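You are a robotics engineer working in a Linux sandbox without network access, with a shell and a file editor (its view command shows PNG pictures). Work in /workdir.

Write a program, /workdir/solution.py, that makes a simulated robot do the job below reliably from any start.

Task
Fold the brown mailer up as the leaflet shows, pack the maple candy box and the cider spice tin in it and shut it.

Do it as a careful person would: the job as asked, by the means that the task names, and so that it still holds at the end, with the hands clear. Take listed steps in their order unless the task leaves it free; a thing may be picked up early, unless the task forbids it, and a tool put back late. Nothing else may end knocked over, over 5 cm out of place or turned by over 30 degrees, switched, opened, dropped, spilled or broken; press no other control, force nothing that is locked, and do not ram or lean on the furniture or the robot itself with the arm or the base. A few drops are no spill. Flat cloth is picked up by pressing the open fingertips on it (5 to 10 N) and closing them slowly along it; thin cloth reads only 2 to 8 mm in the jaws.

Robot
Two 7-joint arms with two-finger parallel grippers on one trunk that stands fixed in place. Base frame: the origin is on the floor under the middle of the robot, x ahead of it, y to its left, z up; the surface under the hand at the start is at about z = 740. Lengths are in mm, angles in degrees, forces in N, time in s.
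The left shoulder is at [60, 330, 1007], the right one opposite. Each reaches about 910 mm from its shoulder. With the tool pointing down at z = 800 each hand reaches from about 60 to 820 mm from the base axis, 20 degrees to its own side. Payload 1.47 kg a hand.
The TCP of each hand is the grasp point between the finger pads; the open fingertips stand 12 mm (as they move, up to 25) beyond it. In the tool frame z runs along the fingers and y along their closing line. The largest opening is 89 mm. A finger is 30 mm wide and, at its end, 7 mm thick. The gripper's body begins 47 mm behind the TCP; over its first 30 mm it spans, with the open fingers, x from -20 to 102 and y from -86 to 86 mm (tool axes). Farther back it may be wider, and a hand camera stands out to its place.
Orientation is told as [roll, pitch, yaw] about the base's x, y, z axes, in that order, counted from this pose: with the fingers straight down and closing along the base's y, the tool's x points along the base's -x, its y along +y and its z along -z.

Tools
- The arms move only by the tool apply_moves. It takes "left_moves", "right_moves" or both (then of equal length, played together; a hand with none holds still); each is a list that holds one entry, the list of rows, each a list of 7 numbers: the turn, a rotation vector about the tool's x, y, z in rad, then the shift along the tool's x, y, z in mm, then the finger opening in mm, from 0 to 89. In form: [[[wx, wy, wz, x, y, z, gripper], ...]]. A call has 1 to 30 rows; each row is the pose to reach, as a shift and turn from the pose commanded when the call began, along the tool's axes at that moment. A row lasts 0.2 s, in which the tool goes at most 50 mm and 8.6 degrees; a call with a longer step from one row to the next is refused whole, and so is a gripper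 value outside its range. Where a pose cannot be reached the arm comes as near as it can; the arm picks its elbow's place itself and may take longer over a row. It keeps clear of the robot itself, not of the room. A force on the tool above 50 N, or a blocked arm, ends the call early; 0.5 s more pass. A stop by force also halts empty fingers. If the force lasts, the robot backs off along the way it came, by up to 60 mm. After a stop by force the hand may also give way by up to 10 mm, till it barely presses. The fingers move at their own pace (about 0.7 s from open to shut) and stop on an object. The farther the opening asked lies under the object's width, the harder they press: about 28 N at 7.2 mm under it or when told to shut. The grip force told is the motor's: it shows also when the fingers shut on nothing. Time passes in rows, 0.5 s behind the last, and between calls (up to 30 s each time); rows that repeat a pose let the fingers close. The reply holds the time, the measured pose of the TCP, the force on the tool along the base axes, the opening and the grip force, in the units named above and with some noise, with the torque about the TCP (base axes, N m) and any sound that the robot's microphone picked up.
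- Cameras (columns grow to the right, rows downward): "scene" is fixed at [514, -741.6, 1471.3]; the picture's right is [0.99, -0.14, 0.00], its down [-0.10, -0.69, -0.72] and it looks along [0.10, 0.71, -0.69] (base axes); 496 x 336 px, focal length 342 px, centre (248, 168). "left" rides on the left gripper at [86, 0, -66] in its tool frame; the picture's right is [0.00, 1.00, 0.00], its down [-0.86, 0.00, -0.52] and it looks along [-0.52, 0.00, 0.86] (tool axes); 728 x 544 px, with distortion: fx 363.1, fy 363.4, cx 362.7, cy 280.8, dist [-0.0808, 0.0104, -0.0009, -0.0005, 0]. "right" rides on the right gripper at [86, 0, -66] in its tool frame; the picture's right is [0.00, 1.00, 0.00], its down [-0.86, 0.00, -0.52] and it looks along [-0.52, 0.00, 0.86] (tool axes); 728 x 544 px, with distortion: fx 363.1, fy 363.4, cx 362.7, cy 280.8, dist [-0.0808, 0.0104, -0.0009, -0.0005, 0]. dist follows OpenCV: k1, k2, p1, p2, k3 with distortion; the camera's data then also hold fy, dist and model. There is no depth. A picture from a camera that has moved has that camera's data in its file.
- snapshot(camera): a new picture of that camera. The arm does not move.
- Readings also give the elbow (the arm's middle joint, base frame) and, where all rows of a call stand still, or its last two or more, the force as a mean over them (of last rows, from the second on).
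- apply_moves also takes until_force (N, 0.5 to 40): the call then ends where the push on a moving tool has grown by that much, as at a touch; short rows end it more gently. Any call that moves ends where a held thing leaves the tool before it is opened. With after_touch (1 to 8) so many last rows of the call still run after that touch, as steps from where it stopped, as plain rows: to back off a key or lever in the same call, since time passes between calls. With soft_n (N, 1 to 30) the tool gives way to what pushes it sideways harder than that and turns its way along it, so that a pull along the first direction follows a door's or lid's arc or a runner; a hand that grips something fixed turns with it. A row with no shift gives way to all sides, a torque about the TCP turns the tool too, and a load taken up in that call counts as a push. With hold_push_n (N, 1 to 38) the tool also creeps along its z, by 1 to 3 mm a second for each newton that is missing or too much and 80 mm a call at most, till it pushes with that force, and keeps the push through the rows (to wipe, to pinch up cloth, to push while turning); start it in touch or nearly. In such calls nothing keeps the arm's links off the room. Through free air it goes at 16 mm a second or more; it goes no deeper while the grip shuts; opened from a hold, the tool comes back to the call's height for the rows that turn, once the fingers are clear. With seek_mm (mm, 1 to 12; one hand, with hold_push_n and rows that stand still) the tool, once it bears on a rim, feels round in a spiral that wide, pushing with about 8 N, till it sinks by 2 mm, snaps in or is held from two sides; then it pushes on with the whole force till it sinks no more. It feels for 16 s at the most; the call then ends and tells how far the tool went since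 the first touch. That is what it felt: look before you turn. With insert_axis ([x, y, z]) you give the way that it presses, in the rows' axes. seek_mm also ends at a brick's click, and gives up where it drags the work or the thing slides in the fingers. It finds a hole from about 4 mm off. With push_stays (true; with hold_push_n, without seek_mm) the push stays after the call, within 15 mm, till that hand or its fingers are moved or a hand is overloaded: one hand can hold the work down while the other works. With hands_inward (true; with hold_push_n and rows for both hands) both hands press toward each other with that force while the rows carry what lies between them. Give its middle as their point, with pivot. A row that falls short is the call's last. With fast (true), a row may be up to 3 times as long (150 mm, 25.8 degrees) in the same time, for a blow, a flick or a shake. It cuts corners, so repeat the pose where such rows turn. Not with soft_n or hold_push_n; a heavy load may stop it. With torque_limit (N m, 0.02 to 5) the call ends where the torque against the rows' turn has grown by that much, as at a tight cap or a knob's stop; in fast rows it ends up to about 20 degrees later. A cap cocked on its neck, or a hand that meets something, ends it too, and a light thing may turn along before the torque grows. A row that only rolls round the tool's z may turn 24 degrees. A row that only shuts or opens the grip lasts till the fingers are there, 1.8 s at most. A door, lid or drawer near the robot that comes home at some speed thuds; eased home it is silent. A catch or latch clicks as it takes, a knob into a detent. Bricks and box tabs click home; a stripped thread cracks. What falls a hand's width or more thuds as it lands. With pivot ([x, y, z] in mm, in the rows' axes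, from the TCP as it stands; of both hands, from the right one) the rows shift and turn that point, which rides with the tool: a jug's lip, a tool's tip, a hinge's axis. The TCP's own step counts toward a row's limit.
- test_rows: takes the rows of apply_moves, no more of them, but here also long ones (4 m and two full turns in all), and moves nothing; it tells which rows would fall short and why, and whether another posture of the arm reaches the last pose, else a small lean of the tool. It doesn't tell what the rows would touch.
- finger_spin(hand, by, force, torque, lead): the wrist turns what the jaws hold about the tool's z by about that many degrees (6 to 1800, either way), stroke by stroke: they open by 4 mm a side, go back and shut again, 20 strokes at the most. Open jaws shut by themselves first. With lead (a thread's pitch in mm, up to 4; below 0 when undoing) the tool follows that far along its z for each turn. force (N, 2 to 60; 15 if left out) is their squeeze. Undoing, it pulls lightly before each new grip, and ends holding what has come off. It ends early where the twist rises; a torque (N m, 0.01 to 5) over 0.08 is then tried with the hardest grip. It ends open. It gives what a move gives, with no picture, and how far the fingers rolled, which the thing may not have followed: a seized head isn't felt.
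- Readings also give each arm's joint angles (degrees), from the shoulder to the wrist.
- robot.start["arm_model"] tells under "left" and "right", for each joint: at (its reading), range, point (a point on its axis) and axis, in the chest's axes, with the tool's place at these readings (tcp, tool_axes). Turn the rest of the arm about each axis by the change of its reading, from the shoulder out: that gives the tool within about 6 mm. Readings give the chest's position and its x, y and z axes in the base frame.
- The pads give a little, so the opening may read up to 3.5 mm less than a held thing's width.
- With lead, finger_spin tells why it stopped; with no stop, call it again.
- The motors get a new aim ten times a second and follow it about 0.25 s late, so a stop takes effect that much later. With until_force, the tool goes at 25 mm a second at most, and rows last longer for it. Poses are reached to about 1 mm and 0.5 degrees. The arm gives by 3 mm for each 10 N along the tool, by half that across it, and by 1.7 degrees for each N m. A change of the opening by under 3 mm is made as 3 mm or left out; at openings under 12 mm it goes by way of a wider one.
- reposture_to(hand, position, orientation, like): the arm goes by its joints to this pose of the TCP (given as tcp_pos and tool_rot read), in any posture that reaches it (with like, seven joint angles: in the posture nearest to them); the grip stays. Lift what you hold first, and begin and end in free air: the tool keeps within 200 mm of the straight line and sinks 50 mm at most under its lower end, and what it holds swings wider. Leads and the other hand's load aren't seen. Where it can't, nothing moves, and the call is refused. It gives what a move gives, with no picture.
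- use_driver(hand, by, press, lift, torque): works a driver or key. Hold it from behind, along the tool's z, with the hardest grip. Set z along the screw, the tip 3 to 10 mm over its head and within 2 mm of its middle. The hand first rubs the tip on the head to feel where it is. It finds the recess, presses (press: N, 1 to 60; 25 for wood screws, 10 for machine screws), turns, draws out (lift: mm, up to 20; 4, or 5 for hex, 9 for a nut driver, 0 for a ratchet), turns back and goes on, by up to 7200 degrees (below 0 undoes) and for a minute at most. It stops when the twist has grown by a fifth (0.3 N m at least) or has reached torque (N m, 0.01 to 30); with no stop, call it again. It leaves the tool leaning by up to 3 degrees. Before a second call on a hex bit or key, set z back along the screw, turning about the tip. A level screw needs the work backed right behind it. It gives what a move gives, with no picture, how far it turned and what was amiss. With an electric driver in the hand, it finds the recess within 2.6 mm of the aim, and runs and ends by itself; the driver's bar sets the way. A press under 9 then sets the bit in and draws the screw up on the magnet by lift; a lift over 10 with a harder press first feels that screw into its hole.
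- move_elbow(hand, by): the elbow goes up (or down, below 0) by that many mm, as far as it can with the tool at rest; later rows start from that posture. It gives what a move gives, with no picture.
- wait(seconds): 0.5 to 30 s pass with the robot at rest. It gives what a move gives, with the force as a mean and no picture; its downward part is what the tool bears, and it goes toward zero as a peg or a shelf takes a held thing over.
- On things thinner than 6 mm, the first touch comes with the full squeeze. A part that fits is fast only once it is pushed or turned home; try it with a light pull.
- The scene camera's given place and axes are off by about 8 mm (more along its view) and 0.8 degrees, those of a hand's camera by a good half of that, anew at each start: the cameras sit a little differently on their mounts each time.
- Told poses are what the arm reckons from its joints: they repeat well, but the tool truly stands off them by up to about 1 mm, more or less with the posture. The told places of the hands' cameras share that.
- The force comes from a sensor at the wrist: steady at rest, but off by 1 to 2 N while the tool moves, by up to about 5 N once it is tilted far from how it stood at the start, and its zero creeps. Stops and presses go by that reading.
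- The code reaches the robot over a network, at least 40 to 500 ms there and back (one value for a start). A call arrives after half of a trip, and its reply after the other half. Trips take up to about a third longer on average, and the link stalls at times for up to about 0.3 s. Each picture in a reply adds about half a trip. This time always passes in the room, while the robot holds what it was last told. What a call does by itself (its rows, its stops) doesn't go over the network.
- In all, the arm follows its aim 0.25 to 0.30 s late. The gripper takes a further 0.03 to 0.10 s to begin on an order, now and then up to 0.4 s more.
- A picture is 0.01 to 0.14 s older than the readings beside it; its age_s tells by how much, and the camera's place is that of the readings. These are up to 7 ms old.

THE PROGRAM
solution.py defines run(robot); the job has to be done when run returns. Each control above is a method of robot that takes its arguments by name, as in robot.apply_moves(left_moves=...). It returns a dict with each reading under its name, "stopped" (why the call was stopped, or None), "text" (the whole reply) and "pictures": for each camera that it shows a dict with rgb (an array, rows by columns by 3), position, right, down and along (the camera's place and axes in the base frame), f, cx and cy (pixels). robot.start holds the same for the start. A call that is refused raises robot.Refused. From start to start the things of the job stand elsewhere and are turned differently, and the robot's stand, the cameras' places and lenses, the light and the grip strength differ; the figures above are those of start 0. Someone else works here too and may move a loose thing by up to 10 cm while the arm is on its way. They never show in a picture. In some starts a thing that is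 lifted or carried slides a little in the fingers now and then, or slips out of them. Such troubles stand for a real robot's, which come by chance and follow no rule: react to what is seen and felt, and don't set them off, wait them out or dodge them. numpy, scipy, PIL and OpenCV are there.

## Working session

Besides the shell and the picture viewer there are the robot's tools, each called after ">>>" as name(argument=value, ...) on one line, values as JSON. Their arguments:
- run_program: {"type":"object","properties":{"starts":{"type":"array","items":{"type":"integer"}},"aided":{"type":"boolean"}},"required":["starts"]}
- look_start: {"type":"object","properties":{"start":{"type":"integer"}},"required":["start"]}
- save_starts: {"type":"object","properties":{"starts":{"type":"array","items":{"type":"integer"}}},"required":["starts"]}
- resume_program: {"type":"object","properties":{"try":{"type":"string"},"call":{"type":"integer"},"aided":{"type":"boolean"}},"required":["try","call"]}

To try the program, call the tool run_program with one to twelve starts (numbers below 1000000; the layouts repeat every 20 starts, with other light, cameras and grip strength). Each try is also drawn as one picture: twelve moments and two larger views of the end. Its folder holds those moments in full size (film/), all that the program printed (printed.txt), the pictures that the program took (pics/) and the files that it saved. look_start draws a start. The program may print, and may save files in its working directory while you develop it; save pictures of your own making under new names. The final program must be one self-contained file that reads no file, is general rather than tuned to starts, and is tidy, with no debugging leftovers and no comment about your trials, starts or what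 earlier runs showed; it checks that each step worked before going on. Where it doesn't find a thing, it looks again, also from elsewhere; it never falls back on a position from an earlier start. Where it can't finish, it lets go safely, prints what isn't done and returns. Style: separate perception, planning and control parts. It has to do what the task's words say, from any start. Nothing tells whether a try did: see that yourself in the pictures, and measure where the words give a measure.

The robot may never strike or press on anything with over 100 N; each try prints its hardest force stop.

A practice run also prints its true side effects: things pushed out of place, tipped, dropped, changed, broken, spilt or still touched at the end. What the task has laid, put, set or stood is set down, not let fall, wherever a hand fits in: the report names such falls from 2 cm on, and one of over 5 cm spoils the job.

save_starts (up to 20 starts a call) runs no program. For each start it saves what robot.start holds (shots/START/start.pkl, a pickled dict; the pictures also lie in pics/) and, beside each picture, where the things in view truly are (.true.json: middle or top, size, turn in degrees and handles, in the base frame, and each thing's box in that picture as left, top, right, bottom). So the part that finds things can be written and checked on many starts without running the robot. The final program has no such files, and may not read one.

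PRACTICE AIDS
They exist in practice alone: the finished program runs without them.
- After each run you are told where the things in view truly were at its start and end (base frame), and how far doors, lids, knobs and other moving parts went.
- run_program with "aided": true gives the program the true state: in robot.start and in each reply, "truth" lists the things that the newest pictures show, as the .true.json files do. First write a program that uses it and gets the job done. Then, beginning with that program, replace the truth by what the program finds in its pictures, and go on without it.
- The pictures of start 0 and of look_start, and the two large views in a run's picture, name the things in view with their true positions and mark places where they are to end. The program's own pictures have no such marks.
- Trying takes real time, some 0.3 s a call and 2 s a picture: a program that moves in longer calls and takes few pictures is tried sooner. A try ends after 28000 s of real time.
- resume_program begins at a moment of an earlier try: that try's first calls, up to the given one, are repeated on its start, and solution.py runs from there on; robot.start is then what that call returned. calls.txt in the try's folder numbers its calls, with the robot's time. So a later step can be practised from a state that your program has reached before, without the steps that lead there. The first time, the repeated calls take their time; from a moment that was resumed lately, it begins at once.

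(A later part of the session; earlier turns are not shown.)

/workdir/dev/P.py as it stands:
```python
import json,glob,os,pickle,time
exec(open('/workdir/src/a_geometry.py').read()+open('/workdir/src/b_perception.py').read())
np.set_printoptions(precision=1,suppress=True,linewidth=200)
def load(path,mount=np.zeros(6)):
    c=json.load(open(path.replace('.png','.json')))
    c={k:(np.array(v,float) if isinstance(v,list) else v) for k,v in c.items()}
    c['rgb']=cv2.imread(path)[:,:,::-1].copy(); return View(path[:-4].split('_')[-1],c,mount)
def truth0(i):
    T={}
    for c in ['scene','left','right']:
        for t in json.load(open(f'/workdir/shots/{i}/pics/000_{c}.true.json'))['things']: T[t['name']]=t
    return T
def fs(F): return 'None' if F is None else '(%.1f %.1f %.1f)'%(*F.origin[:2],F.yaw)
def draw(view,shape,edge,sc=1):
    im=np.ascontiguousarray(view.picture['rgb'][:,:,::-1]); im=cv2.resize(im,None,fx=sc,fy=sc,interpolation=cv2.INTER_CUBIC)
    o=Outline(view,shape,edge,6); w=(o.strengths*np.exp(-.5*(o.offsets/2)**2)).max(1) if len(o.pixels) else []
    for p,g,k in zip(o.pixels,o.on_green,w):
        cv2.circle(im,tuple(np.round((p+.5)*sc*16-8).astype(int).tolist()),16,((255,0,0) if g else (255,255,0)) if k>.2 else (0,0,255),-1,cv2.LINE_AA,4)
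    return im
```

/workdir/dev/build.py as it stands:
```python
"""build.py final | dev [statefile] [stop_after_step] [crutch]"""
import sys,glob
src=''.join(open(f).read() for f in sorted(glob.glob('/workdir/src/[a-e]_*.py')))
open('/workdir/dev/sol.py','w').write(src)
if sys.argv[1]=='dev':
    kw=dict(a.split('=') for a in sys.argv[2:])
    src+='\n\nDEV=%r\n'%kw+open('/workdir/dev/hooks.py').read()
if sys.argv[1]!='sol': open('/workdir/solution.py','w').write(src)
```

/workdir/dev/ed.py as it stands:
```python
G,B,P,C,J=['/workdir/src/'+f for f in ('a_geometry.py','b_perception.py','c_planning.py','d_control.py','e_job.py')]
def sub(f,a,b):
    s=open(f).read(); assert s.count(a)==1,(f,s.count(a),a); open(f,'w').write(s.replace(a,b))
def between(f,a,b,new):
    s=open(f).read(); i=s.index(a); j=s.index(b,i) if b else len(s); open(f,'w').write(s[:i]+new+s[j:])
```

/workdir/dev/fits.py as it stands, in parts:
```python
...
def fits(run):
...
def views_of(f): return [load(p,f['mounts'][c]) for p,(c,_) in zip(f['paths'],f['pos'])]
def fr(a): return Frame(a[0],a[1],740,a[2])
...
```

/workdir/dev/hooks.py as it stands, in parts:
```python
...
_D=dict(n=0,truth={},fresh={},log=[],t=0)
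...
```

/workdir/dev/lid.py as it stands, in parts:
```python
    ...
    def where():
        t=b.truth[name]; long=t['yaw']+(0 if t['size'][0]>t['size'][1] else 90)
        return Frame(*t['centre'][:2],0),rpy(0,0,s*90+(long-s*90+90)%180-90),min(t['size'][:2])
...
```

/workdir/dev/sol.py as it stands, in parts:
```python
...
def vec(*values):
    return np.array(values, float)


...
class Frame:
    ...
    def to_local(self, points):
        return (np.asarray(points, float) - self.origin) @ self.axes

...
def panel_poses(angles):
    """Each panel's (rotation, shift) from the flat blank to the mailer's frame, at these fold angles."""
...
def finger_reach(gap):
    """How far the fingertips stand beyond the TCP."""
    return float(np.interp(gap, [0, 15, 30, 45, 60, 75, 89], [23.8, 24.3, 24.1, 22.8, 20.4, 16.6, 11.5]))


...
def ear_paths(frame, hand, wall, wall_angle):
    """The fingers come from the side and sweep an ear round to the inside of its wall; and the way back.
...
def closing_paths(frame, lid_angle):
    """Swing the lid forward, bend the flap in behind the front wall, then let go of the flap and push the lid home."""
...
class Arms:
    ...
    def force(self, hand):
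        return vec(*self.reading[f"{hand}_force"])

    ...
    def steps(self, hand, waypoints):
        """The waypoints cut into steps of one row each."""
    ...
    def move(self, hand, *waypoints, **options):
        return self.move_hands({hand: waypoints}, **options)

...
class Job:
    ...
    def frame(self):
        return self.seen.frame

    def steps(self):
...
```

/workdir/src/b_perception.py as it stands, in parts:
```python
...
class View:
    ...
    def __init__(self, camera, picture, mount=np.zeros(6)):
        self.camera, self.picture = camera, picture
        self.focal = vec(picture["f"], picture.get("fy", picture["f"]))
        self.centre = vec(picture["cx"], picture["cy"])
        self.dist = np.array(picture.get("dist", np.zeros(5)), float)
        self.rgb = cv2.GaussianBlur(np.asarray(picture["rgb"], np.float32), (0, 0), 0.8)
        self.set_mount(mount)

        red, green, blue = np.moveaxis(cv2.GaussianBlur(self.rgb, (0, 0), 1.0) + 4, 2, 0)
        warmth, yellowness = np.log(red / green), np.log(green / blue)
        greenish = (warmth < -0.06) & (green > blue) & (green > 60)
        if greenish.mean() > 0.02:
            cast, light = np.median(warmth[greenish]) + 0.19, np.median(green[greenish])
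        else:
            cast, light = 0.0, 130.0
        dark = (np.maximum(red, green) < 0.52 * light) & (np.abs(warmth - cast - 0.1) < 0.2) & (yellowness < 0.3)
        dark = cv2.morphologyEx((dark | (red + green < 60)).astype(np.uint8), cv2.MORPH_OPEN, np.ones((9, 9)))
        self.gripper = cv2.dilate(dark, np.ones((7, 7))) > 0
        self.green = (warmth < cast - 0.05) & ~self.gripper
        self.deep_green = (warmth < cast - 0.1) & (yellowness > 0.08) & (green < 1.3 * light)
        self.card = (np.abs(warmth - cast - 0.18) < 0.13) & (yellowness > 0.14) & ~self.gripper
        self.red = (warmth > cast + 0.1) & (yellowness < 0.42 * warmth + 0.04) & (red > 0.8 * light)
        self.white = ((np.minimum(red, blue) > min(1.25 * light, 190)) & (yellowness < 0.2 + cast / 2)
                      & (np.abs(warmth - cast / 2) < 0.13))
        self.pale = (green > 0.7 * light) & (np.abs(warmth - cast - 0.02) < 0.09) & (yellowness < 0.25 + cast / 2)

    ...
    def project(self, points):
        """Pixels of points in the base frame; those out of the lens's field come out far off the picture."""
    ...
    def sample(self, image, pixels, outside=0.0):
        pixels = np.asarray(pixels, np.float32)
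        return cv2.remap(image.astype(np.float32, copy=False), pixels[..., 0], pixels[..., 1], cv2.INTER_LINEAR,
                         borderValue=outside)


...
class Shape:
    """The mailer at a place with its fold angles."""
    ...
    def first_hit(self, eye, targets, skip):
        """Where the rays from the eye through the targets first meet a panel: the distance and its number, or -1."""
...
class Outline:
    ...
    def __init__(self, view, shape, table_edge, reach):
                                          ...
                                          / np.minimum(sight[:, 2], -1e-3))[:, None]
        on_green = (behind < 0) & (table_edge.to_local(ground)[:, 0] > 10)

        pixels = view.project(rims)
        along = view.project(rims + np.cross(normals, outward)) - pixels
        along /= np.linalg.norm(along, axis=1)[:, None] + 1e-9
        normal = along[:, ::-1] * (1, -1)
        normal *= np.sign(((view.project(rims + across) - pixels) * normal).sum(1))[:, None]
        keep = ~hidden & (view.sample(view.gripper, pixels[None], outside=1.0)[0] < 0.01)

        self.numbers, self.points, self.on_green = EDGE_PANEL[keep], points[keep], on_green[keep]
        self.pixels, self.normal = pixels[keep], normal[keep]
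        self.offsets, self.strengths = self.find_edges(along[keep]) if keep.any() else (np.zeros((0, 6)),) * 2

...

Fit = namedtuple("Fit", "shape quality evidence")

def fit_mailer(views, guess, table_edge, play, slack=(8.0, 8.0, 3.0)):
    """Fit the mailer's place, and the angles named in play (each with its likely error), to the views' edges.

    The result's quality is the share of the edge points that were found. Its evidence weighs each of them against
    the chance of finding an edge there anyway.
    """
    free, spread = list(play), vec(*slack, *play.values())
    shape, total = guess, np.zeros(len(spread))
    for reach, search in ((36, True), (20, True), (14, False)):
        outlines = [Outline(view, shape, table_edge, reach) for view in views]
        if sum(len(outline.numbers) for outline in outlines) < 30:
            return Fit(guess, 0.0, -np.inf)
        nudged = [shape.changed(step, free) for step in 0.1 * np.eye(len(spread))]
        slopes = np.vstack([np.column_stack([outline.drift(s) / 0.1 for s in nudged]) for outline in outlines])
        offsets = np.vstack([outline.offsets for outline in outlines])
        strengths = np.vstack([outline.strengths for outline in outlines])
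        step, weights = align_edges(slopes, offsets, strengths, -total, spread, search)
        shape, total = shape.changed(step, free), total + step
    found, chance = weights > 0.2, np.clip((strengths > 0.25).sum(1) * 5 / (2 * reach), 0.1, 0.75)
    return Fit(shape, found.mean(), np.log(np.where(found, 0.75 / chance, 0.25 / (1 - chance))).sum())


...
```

View /workdir/runs/038_start3/film.png

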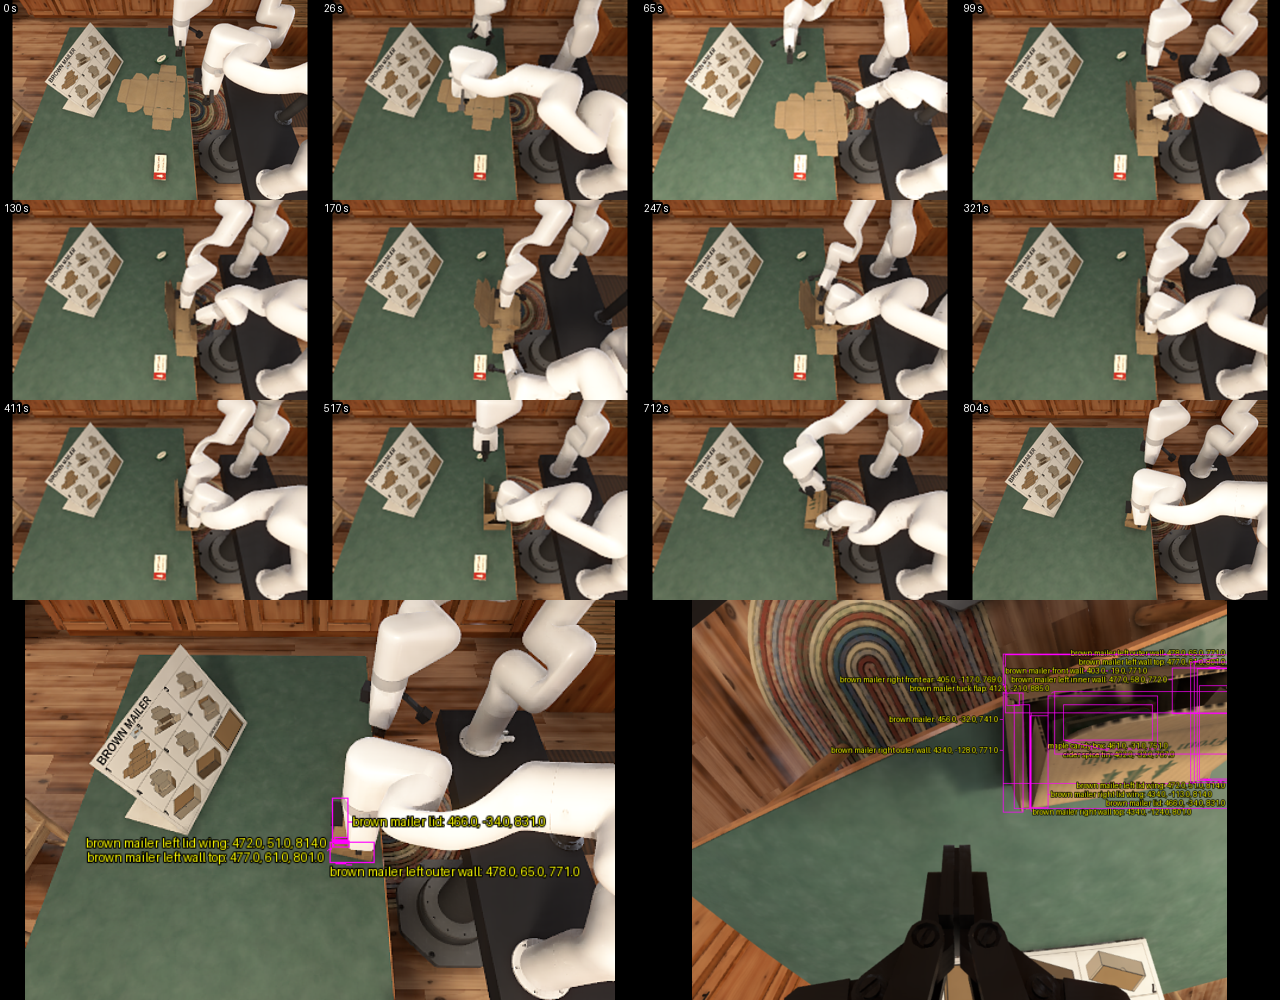

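```bash
cd /workdir; cat > /tmp/lc.py <<'EOF'
import sys; sys.path.insert(0,'/workdir/dev')
from earc import *
np.set_printoptions(precision=0,suppress=True)
f,t,h=closing_paths(F,-55)
ops=[145,145,145]+[o for o in(155,145,130,115,100,90,75,60)]
for w,o in zip(f,ops):
    o=min(o,145); r,s=panel_poses({'back':90,'lid':90-o,'flap':64})['flap']
    tip=r@vec(270,-25,1.5)+s; hinge=r@vec(217,-25,1.5)+s
    print(o,'tips',w.position+finger_reach(w.gap)*w.rotation[:,2],'flap tip in tool',(tip-w.position)@w.rotation,'hinge',(hinge-w.position)@w.rotation)
EOF
python3 /tmp/lc.py; ls runs/038_start3/film; grep -n "^32[4-8] " runs/038_start3/calls.txt
```

```text
145 tips [ 91. -90. 260.] flap tip in tool [-65. -40. 100.] hinge [-65. -48. 153.]
145 tips [120. -25. 181.] flap tip in tool [  0. -12.  20.] hinge [  0. -25.  72.]
145 tips [118. -25. 106.] flap tip in tool [  0.   1. -55.] hinge [  0. -18.  -5.]
145 tips [106. -25. 106.] flap tip in tool [  0. -10. -57.] hinge [  0. -29.  -8.]
145 tips [ 97. -25. 120.] flap tip in tool [  0. -22. -46.] hinge [ -0. -41.   4.]
130 tips [ 78. -25. 136.] flap tip in tool [  0. -10. -43.] hinge [ -0. -41.  -0.]
115 tips [ 53. -25. 143.] flap tip in tool [  0.   1. -41.] hinge [ -0. -41.  -9.]
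100 tips [ 27. -25. 145.] flap tip in tool [  0.  12. -35.] hinge [ -0. -38. -17.]
90 tips [ 15. -25. 143.] flap tip in tool [  0.  22. -27.] hinge [  0. -30. -20.]
75 tips [  0. -25. 140.] flap tip in tool [ 0. 35. -5.] hinge [  0. -16. -17.]
60 tips [-14. -25. 138.] flap tip in tool [ 0. 37. 24.] hinge [ 0. -7. -6.]
00_0s.png
01_26s.png
02_65s.png
03_99s.png
04_130s.png
05_170s.png
06_247s.png
07_321s.png
08_411s.png
09_517s.png
10_712s.png
11_804s.png
324:324 648.3 s reposture_to
325:325 649.7 s apply_moves
326:326 653.7 s apply_moves
327:327 657.6 s apply_moves
328:328 660.1 s apply_moves
```

```bash
cd /workdir; cat dev/hyp.py; cat dev/refit.py; cd dev; python3 fits.py 038_start3 66,338
```

```text
"""hyp.py RUN: margins between folded / not folded hypotheses, and false fits from displaced guesses"""
from fits import *
import sys
ab=lambda n:{'front':'FW','back':'BW','lid':'LID','flap':'TF'}.get(n) or ''.join(w[0] for w in n.split()).upper()
rng=np.random.default_rng(1)
for run in sys.argv[1].split(','):
  for f in fits(run):
    V=views_of(f); E=fr(f['edge']); r0=fit_mailer(V,Shape(fr(f['guess'][0]),f['guess'][1]),E,f['play']); F=r0.shape.frame; A=r0.shape.angles; o=''
    for n in f['play']:
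        if f['play'][n]>6 and A[n]>30:
            o+=f' {ab(n)}'
            for k in (.5,0):
                r=fit_mailer(V,Shape(F,{**A,n:A[n]*k}),E,f['play']); o+=f' {r.shape.angles[n]:.0f}:{r.evidence-r0.evidence:+.0f}'
    bad=[(0,-99)]
    for k in range(6):
        a=rng.uniform(0,6.3); d=rng.uniform(25,100); r=fit_mailer(V,Shape(F.moved(d*np.cos(a),d*np.sin(a),rng.uniform(-10,10)),A),E,f['play'])
        if not r.shape.frame.near(F,5,2): bad.append((r.quality,r.evidence))
    print(f['n'],'q%.2f/%.2f'%(r0.quality,max(b[0] for b in bad)),'e%.0f/%.0f'%(r0.evidence,max(b[1] for b in bad)),o,end='\n' if o else ' | ')
from fits import *
import sys
ab=lambda n:{'front':'FW','back':'BW','lid':'LID','flap':'TF'}.get(n) or ''.join(w[0] for w in n.split()).upper()
for run in sys.argv[1].split(','):
  for f in fits(run):
    if len(sys.argv)>2 and str(f['n']) not in sys.argv[2].split(','): continue
    t0=time.time(); r=fit_mailer(views_of(f),Shape(fr(f['guess'][0]),f['guess'][1]),fr(f['edge']),f['play'],f['slack']); F=r.shape.frame
    e=vec(*F.origin[:2],F.yaw)-(f['true'] if f['true'] is not None else f['fit'][0])
    print(run,f['n'],'q%.2f'%r.quality,e,*[f"{ab(n)}{r.shape.angles[n]:.0f}/{f['ta'].get(n,np.nan):.0f}" for n in f['play'] if f['play'][n]>6 or abs(r.shape.angles[n]-f['ta'].get(n,r.shape.angles[n]))>2.5])
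```

View /workdir/pics/a.png

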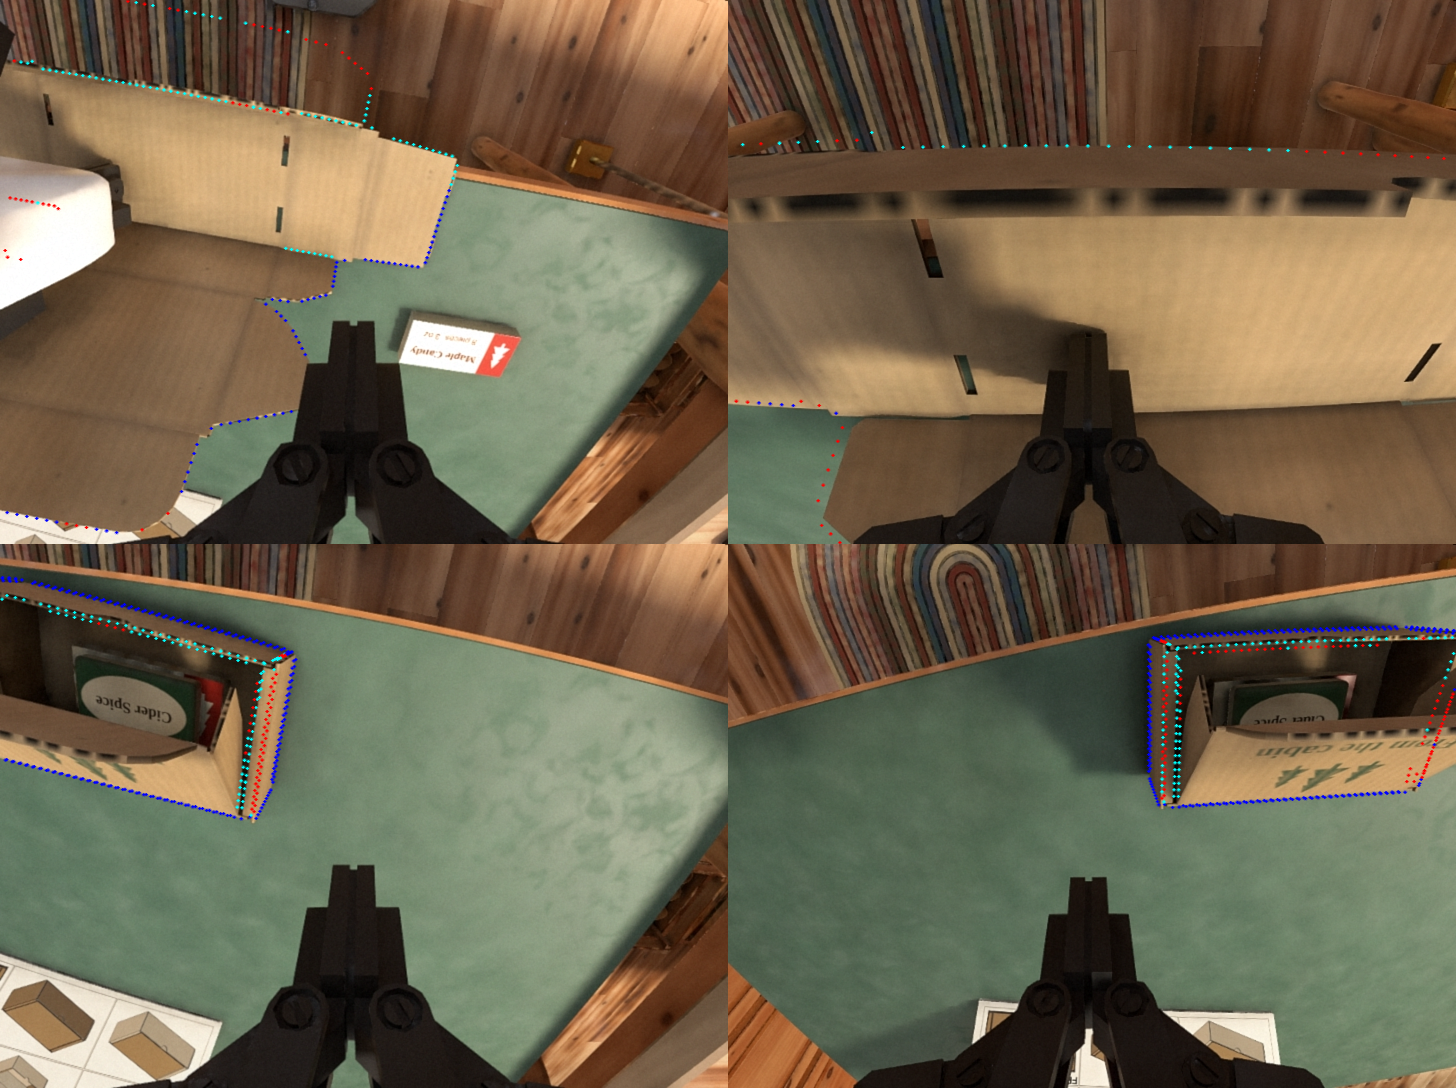

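```bash
cd /workdir; cat > dev/hyp.py <<'EOF'
"""hyp.py RUNS: margins between folded / not folded hypotheses"""
from fits import *
import sys
from multiprocessing import Pool
ab=lambda n:{'front':'FW','back':'BW','lid':'LID','flap':'TF'}.get(n) or ''.join(w[0] for w in n.split()).upper()
def one(f):
    V=views_of(f); E=fr(f['edge']); r0=fit_mailer(V,Shape(fr(f['guess'][0]),f['guess'][1]),E,f['play']); F=r0.shape.frame; A=r0.shape.angles; o=''
    for n in f['play']:
        if f['play'][n]>6 and A[n]>30:
            o+=f" {ab(n)}{A[n]:.0f}/{f['ta'].get(n,np.nan):.0f}"
            for k in (.5,0):
                r=fit_mailer(V,Shape(fr(f['guess'][0]),{**f['guess'][1],n:f['guess'][1][n]*k}),E,f['play'])
                if abs(r.shape.angles[n]-A[n])>8: o+=f' {r.evidence-r0.evidence:+.0f}'
    return f"{f['n']}{o}" if o else ''
if __name__=='__main__':
  with Pool(8) as p:
    for run in sys.argv[1].split(','): print(run,' | '.join(x for x in p.map(one,[f for f in fits(run) if any(v>6 for v in f['play'].values())]) if x))
EOF
nproc; cd dev; export OMP_NUM_THREADS=1; time python3 hyp.py 038_start2,038_start3,038_start7,038_start9
```

```text
2
038_start2 44 BW74/74 -160 -267 | 62 FW78/78 -32 -22 | 73 LFE94/92 -56 -48 LBE89/89 -58 -53 | 88 BW75/74 -141 -149 | 99 RBE89/89 -57 -57 RFE96/96 -29 -13 | 106 BW75/75 -169 -170 FW79/78 -124 -64 | 113 RO46/nan -107 | 119 FW91/92 -120 -63 BW91/92 -187 -232 | 195 LW98/nan -66 -89 | 214 RW99/nan -63 -97 | 223 TF67/nan -11 -21 | 297 LID99/nan -155 -472 TF90/nan -204 -274
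038_start3 48 BW75/74 -120 -313 | 66 FW80/79 +38 +7 | 77 LFE99/96 -47 -42 LBE89/90 -91 -126 | 106 BW76/74 -168 -174 | 117 RBE88/88 -77 -72 RFE93/98 -54 -14 | 124 FW79/80 -57 -56 BW76/75 -78 -188 | 131 RO46/nan -105 | 137 FW92/92 -166 -115 BW91/92 -212 -223 | 215 LW101/nan -80 -82 | 234 RW96/nan -100 -106 | 243 TF67/nan -59 -6 | 266 RW98/97 -61 -84 LW100/98 -74 -93 TF66/64 -81 -46 | 338 LID96/46 +25 -458 TF90/-35 -226 -279 | 342 LID47/46 -211 -598 | 368 LID98/47 +93 -440 TF89/-37 -139 -176 | 372 LID48/47 -327 -573 | 398 LID99/53 -2 -420 TF90/-24 -150 -179
038_start7 58 BW75/75 -253 -302 | 76 FW77/78 -4 -4 | 87 LBE90/89 -65 -50 LFE93/94 -36 -21 | 102 BW76/75 -161 -173 | 113 RFE96/96 -41 -21 RBE89/89 -66 -51 | 120 FW78/78 -129 -96 BW76/76 -201 -195 | 127 RO45/nan -114 | 133 FW91/92 -127 -146 BW91/91 -205 -219 | 209 LW100/nan -27 -59 | 228 RW99/nan -74 -90 | 237 TF65/nan -32 -25 | 311 LID106/89 -141 -526 TF89/nan -222 -308
038_start9 44 BW73/73 -242 -290 | 62 FW78/78 -55 -19 | 73 LBE89/90 -75 -55 LFE93/92 -52 -35 | 88 BW74/73 -140 -153 | 99 RFE91/96 -32 -7 RBE89/89 -70 -53 | 106 FW78/78 -156 -109 BW74/74 -154 -160 | 113 RO46/nan -84 | 119 FW93/92 -142 -91 BW88/89 -154 -212 | 195 LW97/nan -82 -100 | 214 RW97/nan -67 -91 | 223 TF66/nan -4 -14 | 304 LID104/nan -225 -486 TF90/nan -200 -277
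real	0m23.169s
user	0m43.676s
sys	0m0.643s
```

```bash
cd /workdir; cat > /tmp/e.py <<'EOF'
import sys; sys.path.insert(0,'/workdir/dev')
from ed import *
sub(B,'''        self.deep_green = ''','''        self.wood = (warmth > cast + 0.33) & ~self.gripper
        self.deep_green = ''')
sub(B,'''Fit = namedtuple(''','''def silhouette_error(view, shape, table_edge):
    """The area (cm2) in which a view shows table or floor where the shape has card, or card on the bare table."""
    step = 0.03
    x, y = np.meshgrid(np.arange(-1.1, 1.1, step), np.arange(-0.8, 0.8, step))
    targets = view.position + np.column_stack([x.ravel(), y.ravel(), np.ones(x.size)]) @ view.axes.T
    distance, hit = shape.first_hit(view.position, targets, -1)
    reach = (view.position[2] - table_edge.origin[2]) / np.maximum(view.position[2] - targets[:, 2], 1e-3)
    ground = view.position + reach[:, None] * (targets - view.position)
    bare = (hit < 0) & (table_edge.to_local(ground)[:, 0] > 10) & (np.abs(shape.frame.to_local(ground)) < 400).all(1)
    pixels = view.project(targets)[None]
    card, other = (view.sample(mask, pixels)[0] > 0.5 for mask in (view.card, view.green | view.wood))
    side = step * np.where(hit >= 0, distance, reach).clip(150, 350) / 10
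    return (side ** 2)[(hit >= 0) & other | bare & card].sum()


Fit = namedtuple(''')
sub(B,'''    The result's quality is the share of the edge points that were found. Its evidence weighs each of them against
    the chance of finding an edge there anyway.
''','''    The result's quality is the share of the edge points that were found. Its evidence weighs each of them against
    the chance of finding an edge there anyway, less what the silhouettes contradict.
''')
sub(B,'''    return Fit(shape, found.mean(), np.log(np.where(found, 0.75 / chance, 0.25 / (1 - chance))).sum())
''','''    evidence = np.log(np.where(found, 0.75 / chance, 0.25 / (1 - chance))).sum()
    return Fit(shape, found.mean(), evidence - 2 * sum(silhouette_error(view, shape, table_edge) for view in views))
''')
sub(B,"keep = ~hidden & (view","keep = ~hidden & (distance > 65) & (view")
EOF
python3 /tmp/e.py; cd dev;  export OMP_NUM_THREADS=1; time python3 hyp.py 038_start2,038_start3,038_start7,038_start9
```

```text
038_start2 44 BW74/74 -398 -741 | 62 FW78/78 -205 -254 | 73 LFE94/92 -55 -52 LBE89/89 -75 -99 | 88 BW75/74 -332 -529 | 99 RBE90/89 -77 -96 RFE97/96 -37 -28 | 106 BW75/75 -358 -510 FW79/78 -686 -701 | 113 RO46/nan -212 | 119 FW90/92 -557 -567 BW92/92 -443 -713 | 195 LW98/nan -93 -146 | 214 RW99/nan -91 -153 | 223 TF67/nan -23 -29 | 297 LID99/nan -160 -840 TF90/nan -584 -742
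038_start3 48 BW75/74 -173 -876 | 66 FW80/79 -425 -477 | 77 LFE99/96 -54 -28 LBE89/90 -95 -109 | 106 BW76/74 -388 -580 | 117 RBE88/88 -94 -121 RFE93/98 -44 -27 | 124 FW80/80 -747 -844 BW76/75 -109 -588 | 131 RO46/nan -204 | 137 FW92/92 -675 -680 BW91/92 -591 -709 | 215 LW101/nan -96 -128 | 234 RW96/nan -118 -157 | 243 TF67/nan -154 -10 | 266 RW98/97 -102 -162 LW100/98 -119 -172 TF66/64 -163 -70 | 338 LID96/46 +74 -899 TF90/-35 -479 -711 | 342 LID47/46 -438 -1732 | 368 LID98/47 +130 -881 TF89/-37 -329 -555 | 372 LID48/47 -426 -1709 | 398 LID99/53 +10 -797 TF90/-24 -317 -590
038_start7 58 BW75/75 -530 -761 | 76 FW78/78 -447 -500 | 87 LBE89/89 -81 -91 LFE92/94 -36 -25 | 102 BW76/75 -407 -590 | 113 RFE96/96 -42 -32 RBE89/89 -89 -101 | 120 FW78/78 -668 -854 BW76/76 -419 -582 | 127 RO45/nan -206 | 133 FW91/92 -521 -694 BW91/91 -507 -771 | 209 LW100/nan -50 -117 | 228 RW99/nan -92 -141 | 237 TF65/nan -80 -32 | 311 LID106/89 -142 -902 TF89/nan -565 -741
038_start9 44 BW73/73 -627 -890 | 62 FW78/78 -408 -424 | 73 LBE89/90 -92 -98 LFE93/92 -52 -38 | 88 BW74/73 -387 -573 | 99 RFE92/96 -61 -17 RBE89/89 -77 -87 | 106 FW78/78 -773 -828 BW74/74 -367 -550 | 113 RO46/nan -183 | 119 FW91/92 -566 -638 BW88/89 -309 -757 | 195 LW97/nan -105 -156 | 214 RW97/nan -92 -140 | 223 TF66/nan -19 -30 | 304 LID104/nan -226 -871 TF90/nan -508 -738
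real	0m24.884s
user	0m47.050s
sys	0m0.472s
```

```bash
cd /workdir; cat > /tmp/pre.py <<'EOF'
fold,back=ear_paths(job.frame,'left','front',job.seen.angles['front'])
_,b=ear_paths(job.frame,'left','back',job.seen.angles['back'])
job.arms.aim['left']=b[-1]; _D['n']=70
for st in job.arms.steps('left',fold):
    job.arms.move('left',st._replace(speed=50))
    print(_D['log'][-1][:150], job.arms.force('right'), _D['truth']['brown mailer']['centre'])
EOF
python3 dev/build.py dev state=/workdir/runs/038_start3/states.pkl step=4 last=3 pre=/tmp/pre.py
```

```text
(no output)
```

>>> resume_program(try="038_start3", call=70, aided=true)

```text
start 3: the program crashed; ended at 170 s after 20 calls; force stops 0; side effects: gift box is still touched; gift box front is still touched; picture: runs/039_start3/film.png
truly, at the start (base frame, mm): brown mailer middle [528.0, -148.0, 741.0], turned -96.0 degrees; maple candy box middle [554.0, 262.0, 748.0], turned -92.0 degrees; brown mailer inside top [532.0, -148.0, 743.0], turned -96.0 degrees; cider spice tin middle [552.0, -414.0, 748.0], turned -131.0 degrees; brown mailer right front ear middle [434.0, -257.0, 741.0], turned to -0.0 degrees (shut 90.0, open 0.0); brown mailer right outer wall middle [515.0, -275.0, 741.0], turned to -0.0 degrees (shut 90.0, open 0.0); brown mailer right wall top middle [512.0, -308.0, 741.0], turned to 0.0 degrees (shut 90.0, open 0.0); brown mailer right inner wall middle [508.0, -340.0, 741.0], turned to 0.0 degrees (shut 90.0, open 0.0); brown mailer right back ear middle [598.0, -274.0, 741.0], turned to 0.0 degrees (shut 90.0, open 0.0); brown mailer front wall middle [445.0, -139.0, 741.0], turned to 0.0 degrees (shut 90.0, open 0.0); brown mailer back wall middle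 [611.0, -156.0, 741.0], turned to -0.0 degrees (shut 90.0, open 0.0); brown mailer right lid wing middle [682.0, -273.0, 741.0], turned to 0.0 degrees (shut 90.0, open 0.0); brown mailer left front ear middle [459.0, -21.0, 741.0], turned to -0.0 degrees (shut 90.0, open 0.0); brown mailer lid middle [693.0, -164.0, 741.0], turned to -0.0 degrees (shut 90.0, open 0.0); brown mailer left outer wall middle [541.0, -20.0, 741.0], turned to -0.0 degrees (shut 90.0, open 0.0); brown mailer left inner wall middle [548.0, 45.0, 741.0], turned to 0.0 degrees (shut 90.0, open 0.0)
truly, at the end (base frame, mm): brown mailer middle [438.0, -23.0, 741.0], turned -108.0 degrees; maple candy box middle [554.0, 262.0, 748.0], turned -92.0 degrees; brown mailer inside top [442.0, -25.0, 743.0], turned -108.0 degrees; cider spice tin middle [552.0, -444.0, 748.0], turned -131.0 degrees; brown mailer left front ear middle [430.0, 103.0, 769.0], turned to 14.1 degrees (shut 90.0, open 0.0); brown mailer back wall middle [502.0, -44.0, 768.0], turned to 63.1 degrees (shut 90.0, open 0.0); brown mailer front wall middle [389.0, -7.0, 771.0], turned to 94.1 degrees (shut 90.0, open 0.0); brown mailer right outer wall middle [399.0, -145.0, 742.0], turned to 0.3 degrees (shut 90.0, open 0.0); brown mailer right back ear middle [465.0, -157.0, 767.0], turned to 0.0 degrees (shut 90.0, open 0.0); brown mailer left outer wall middle [477.0, 99.0, 741.0], turned to -0.0 degrees (shut 90.0, open 0.0); brown mailer right front ear middle [352.0, -120.0, 770.0], turned to -0.0 degrees (shut 90.0, open 0.0); brown mailer left wall top middle [487.0, 130.0, 742.0], turned to 1.0 degrees (shut 90.0, open 0.0); brown mailer lid middle [538.0, -55.0, 841.0], turned to -0.4 degrees (shut 90.0, open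 0.0); brown mailer left back ear middle [510.0, 53.0, 777.0], turned to 89.8 degrees (shut 90.0, open 0.0); brown mailer right wall top middle [389.0, -176.0, 742.0], turned to 0.0 degrees (shut 90.0, open 0.0); brown mailer right lid wing middle [505.0, -159.0, 841.0], turned to 0.0 degrees (shut 90.0, open 0.0)
truly, parts that move: brown mailer right front ear turns from 90 (shut) to 0 (open) degrees: -0 at the start, -0 to -0 on the way, -0 at the end; brown mailer right outer wall turns from 90 (shut) to 0 (open) degrees: -0 at the start, -0 to 0.3 on the way, 0.3 at the end; brown mailer right wall top turns from 90 (shut) to 0 (open) degrees: 0 at the start, 0 to 0 on the way, 0 at the end; brown mailer right inner wall turns from 90 (shut) to 0 (open) degrees: 0 at the start, 0 to 0 on the way, 0 at the end; brown mailer right back ear turns from 90 (shut) to 0 (open) degrees: 0 at the start, 0 to 0 on the way, 0 at the end; brown mailer front wall turns from 90 (shut) to 0 (open) degrees: 0 at the start, -1.1 to 134.1 on the way, 94.1 at the end; brown mailer back wall turns from 90 (shut) to 0 (open) degrees: -0 at the start, -0.4 to 130.3 on the way, 63.1 at the end; brown mailer right lid wing turns from 90 (shut) to 0 (open) degrees: 0 at the start, 0 to 0 on the way, 0 at the end
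[-0.5 -1.1  0.2] w0.0  FW79 BW62 [ 0.8  0.1 24.9] [419.0, -13.0, 741.0]
74 apply l[-89.8 176.7  44.6] F[ 0.  -0.9 -0.1] w0.0  FW79 BW62 [ 1.   0.1 23.7] [419.0, -13.0, 741.0]
75 apply l[-89.5 159.4  42. ] F[ 0.  -0.9  0.1] w0.0  FW79 BW62 [ 1.4  0.4 23.7] [419.0, -13.0, 741.0]
76 apply l[-88.9 142.6  38.3] F[-0.2 -1.3  0.1] w0.0  FW79 BW62 [ 1.3 -0.1 23.9] [419.0, -13.0, 741.0]
77 apply l[-89.3 126.2  35.2] F[-0.5 -0.6  0.3] w0.0  FW79 BW62 [ 1.1  0.1 24. ] [419.0, -13.0, 741.0]
78 apply l[-76.4 126.   37.2] F[-0.6 -1.   0.2] w0.0  FW79 BW62 LFE4 [ 1.  0. 24.] [419.0, -13.0, 741.0]
79 apply l[-70.8 126.1  36.2] F[-1.2 -0.8 -0.6] w0.0  FW84 BW62 LFE8 [ 1.2  0.1 23.7] [419.0, -13.0, 741.0]
80 apply l[-64.9 125.6  35.8] F[-1.5 -1.2  0.2] w0.0  FW90 BW62 LFE12 LBE90 [ 1.2  0.  23.6] [419.0, -13.0, 741.0]
81 apply l[-60.8 122.2  35.2] F[-1.8  0.4  0.3] w0.0  FW93 BW62 LFE17 LBE90 [ 0.8 -0.2 23.7] [419.0, -13.0, 741.0]
82 apply l[-56.6 119.1  34.5] F[-1.7  0.7  0.3] w0.0  FW96 BW62 LFE24 LBE90 [ 1.1  0.  24. ] [419.0, -13.0, 741.0]
83 apply l[-50.1 112.5  35.1] F[-2.8  2.9 -1. ] w0.0  FW95 BW62 LFE30 LBE90 [ 2.8 -0.3 23.2] [422.0, -14.0, 741.0]
84 apply l[-35.5 111.7  35.2] F[-6.   5.3  0.8] w0.0  FW95 BW62 LFE31 LBE90 [ 5.8 -2.4 22.6] [428.0, -16.0, 742.0]
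  85 MOVED brown [ 7. -2.  0.] to [435.0, -18.0, 742.0]
85 apply l[-19.2 110.8  35.7] F[-5.6  5.7  0.8] w0.0  FW95 BW63 LFE31 LBE90 [ 7.7 -3.7 22.5] [435.0, -18.0, 742.0]
86 apply l[-15.8 105.3  35.8] F[-3.  13.2  1.4] w0.0  FW95 BW63 LFE33 LBE90 [ 7.6 -5.9 22.7] [437.0, -20.0, 742.0]
87 apply l[-18.   97.7  35.3] F[-3.8 16.7  2.6] w0.0  FW96 BW63 LFE33 LBE90 [ 6.5 -9.5 25. ] [437.0, -22.0, 742.0]
88 apply l[-24.4  75.5  33.9] F[-2.2 -0.6  0.3] w0.0  FW98 BW63 LFE14 LBE90 [ 5.  -8.4 25.3] [438.0, -23.0, 741.0]
89 apply l[-26.7  70.6  34.4] F[-1.6 -0.2  1.5] w0.0  FW97 BW63 LFE14 LBE90 [ 4.3 -8.6 25.3] [438.0, -23.0, 741.0]
90 apply l[-30.6  62.4  32.9] F[-1.  -0.8  0.2] w0.0  FW94 BW63 LFE14 LBE90 [ 4.5 -8.3 25.2] [438.0, -23.0, 741.0]
Traceback (most recent call last):
  File "solution.py", line 1798, in run
    else: states[k+1]=_copy.deepcopy(_dump(job)); print('END',_D['n'],_D['t'])
                 ^
UnboundLocalError: cannot access local variable 'k' where it is not associated with a value
```

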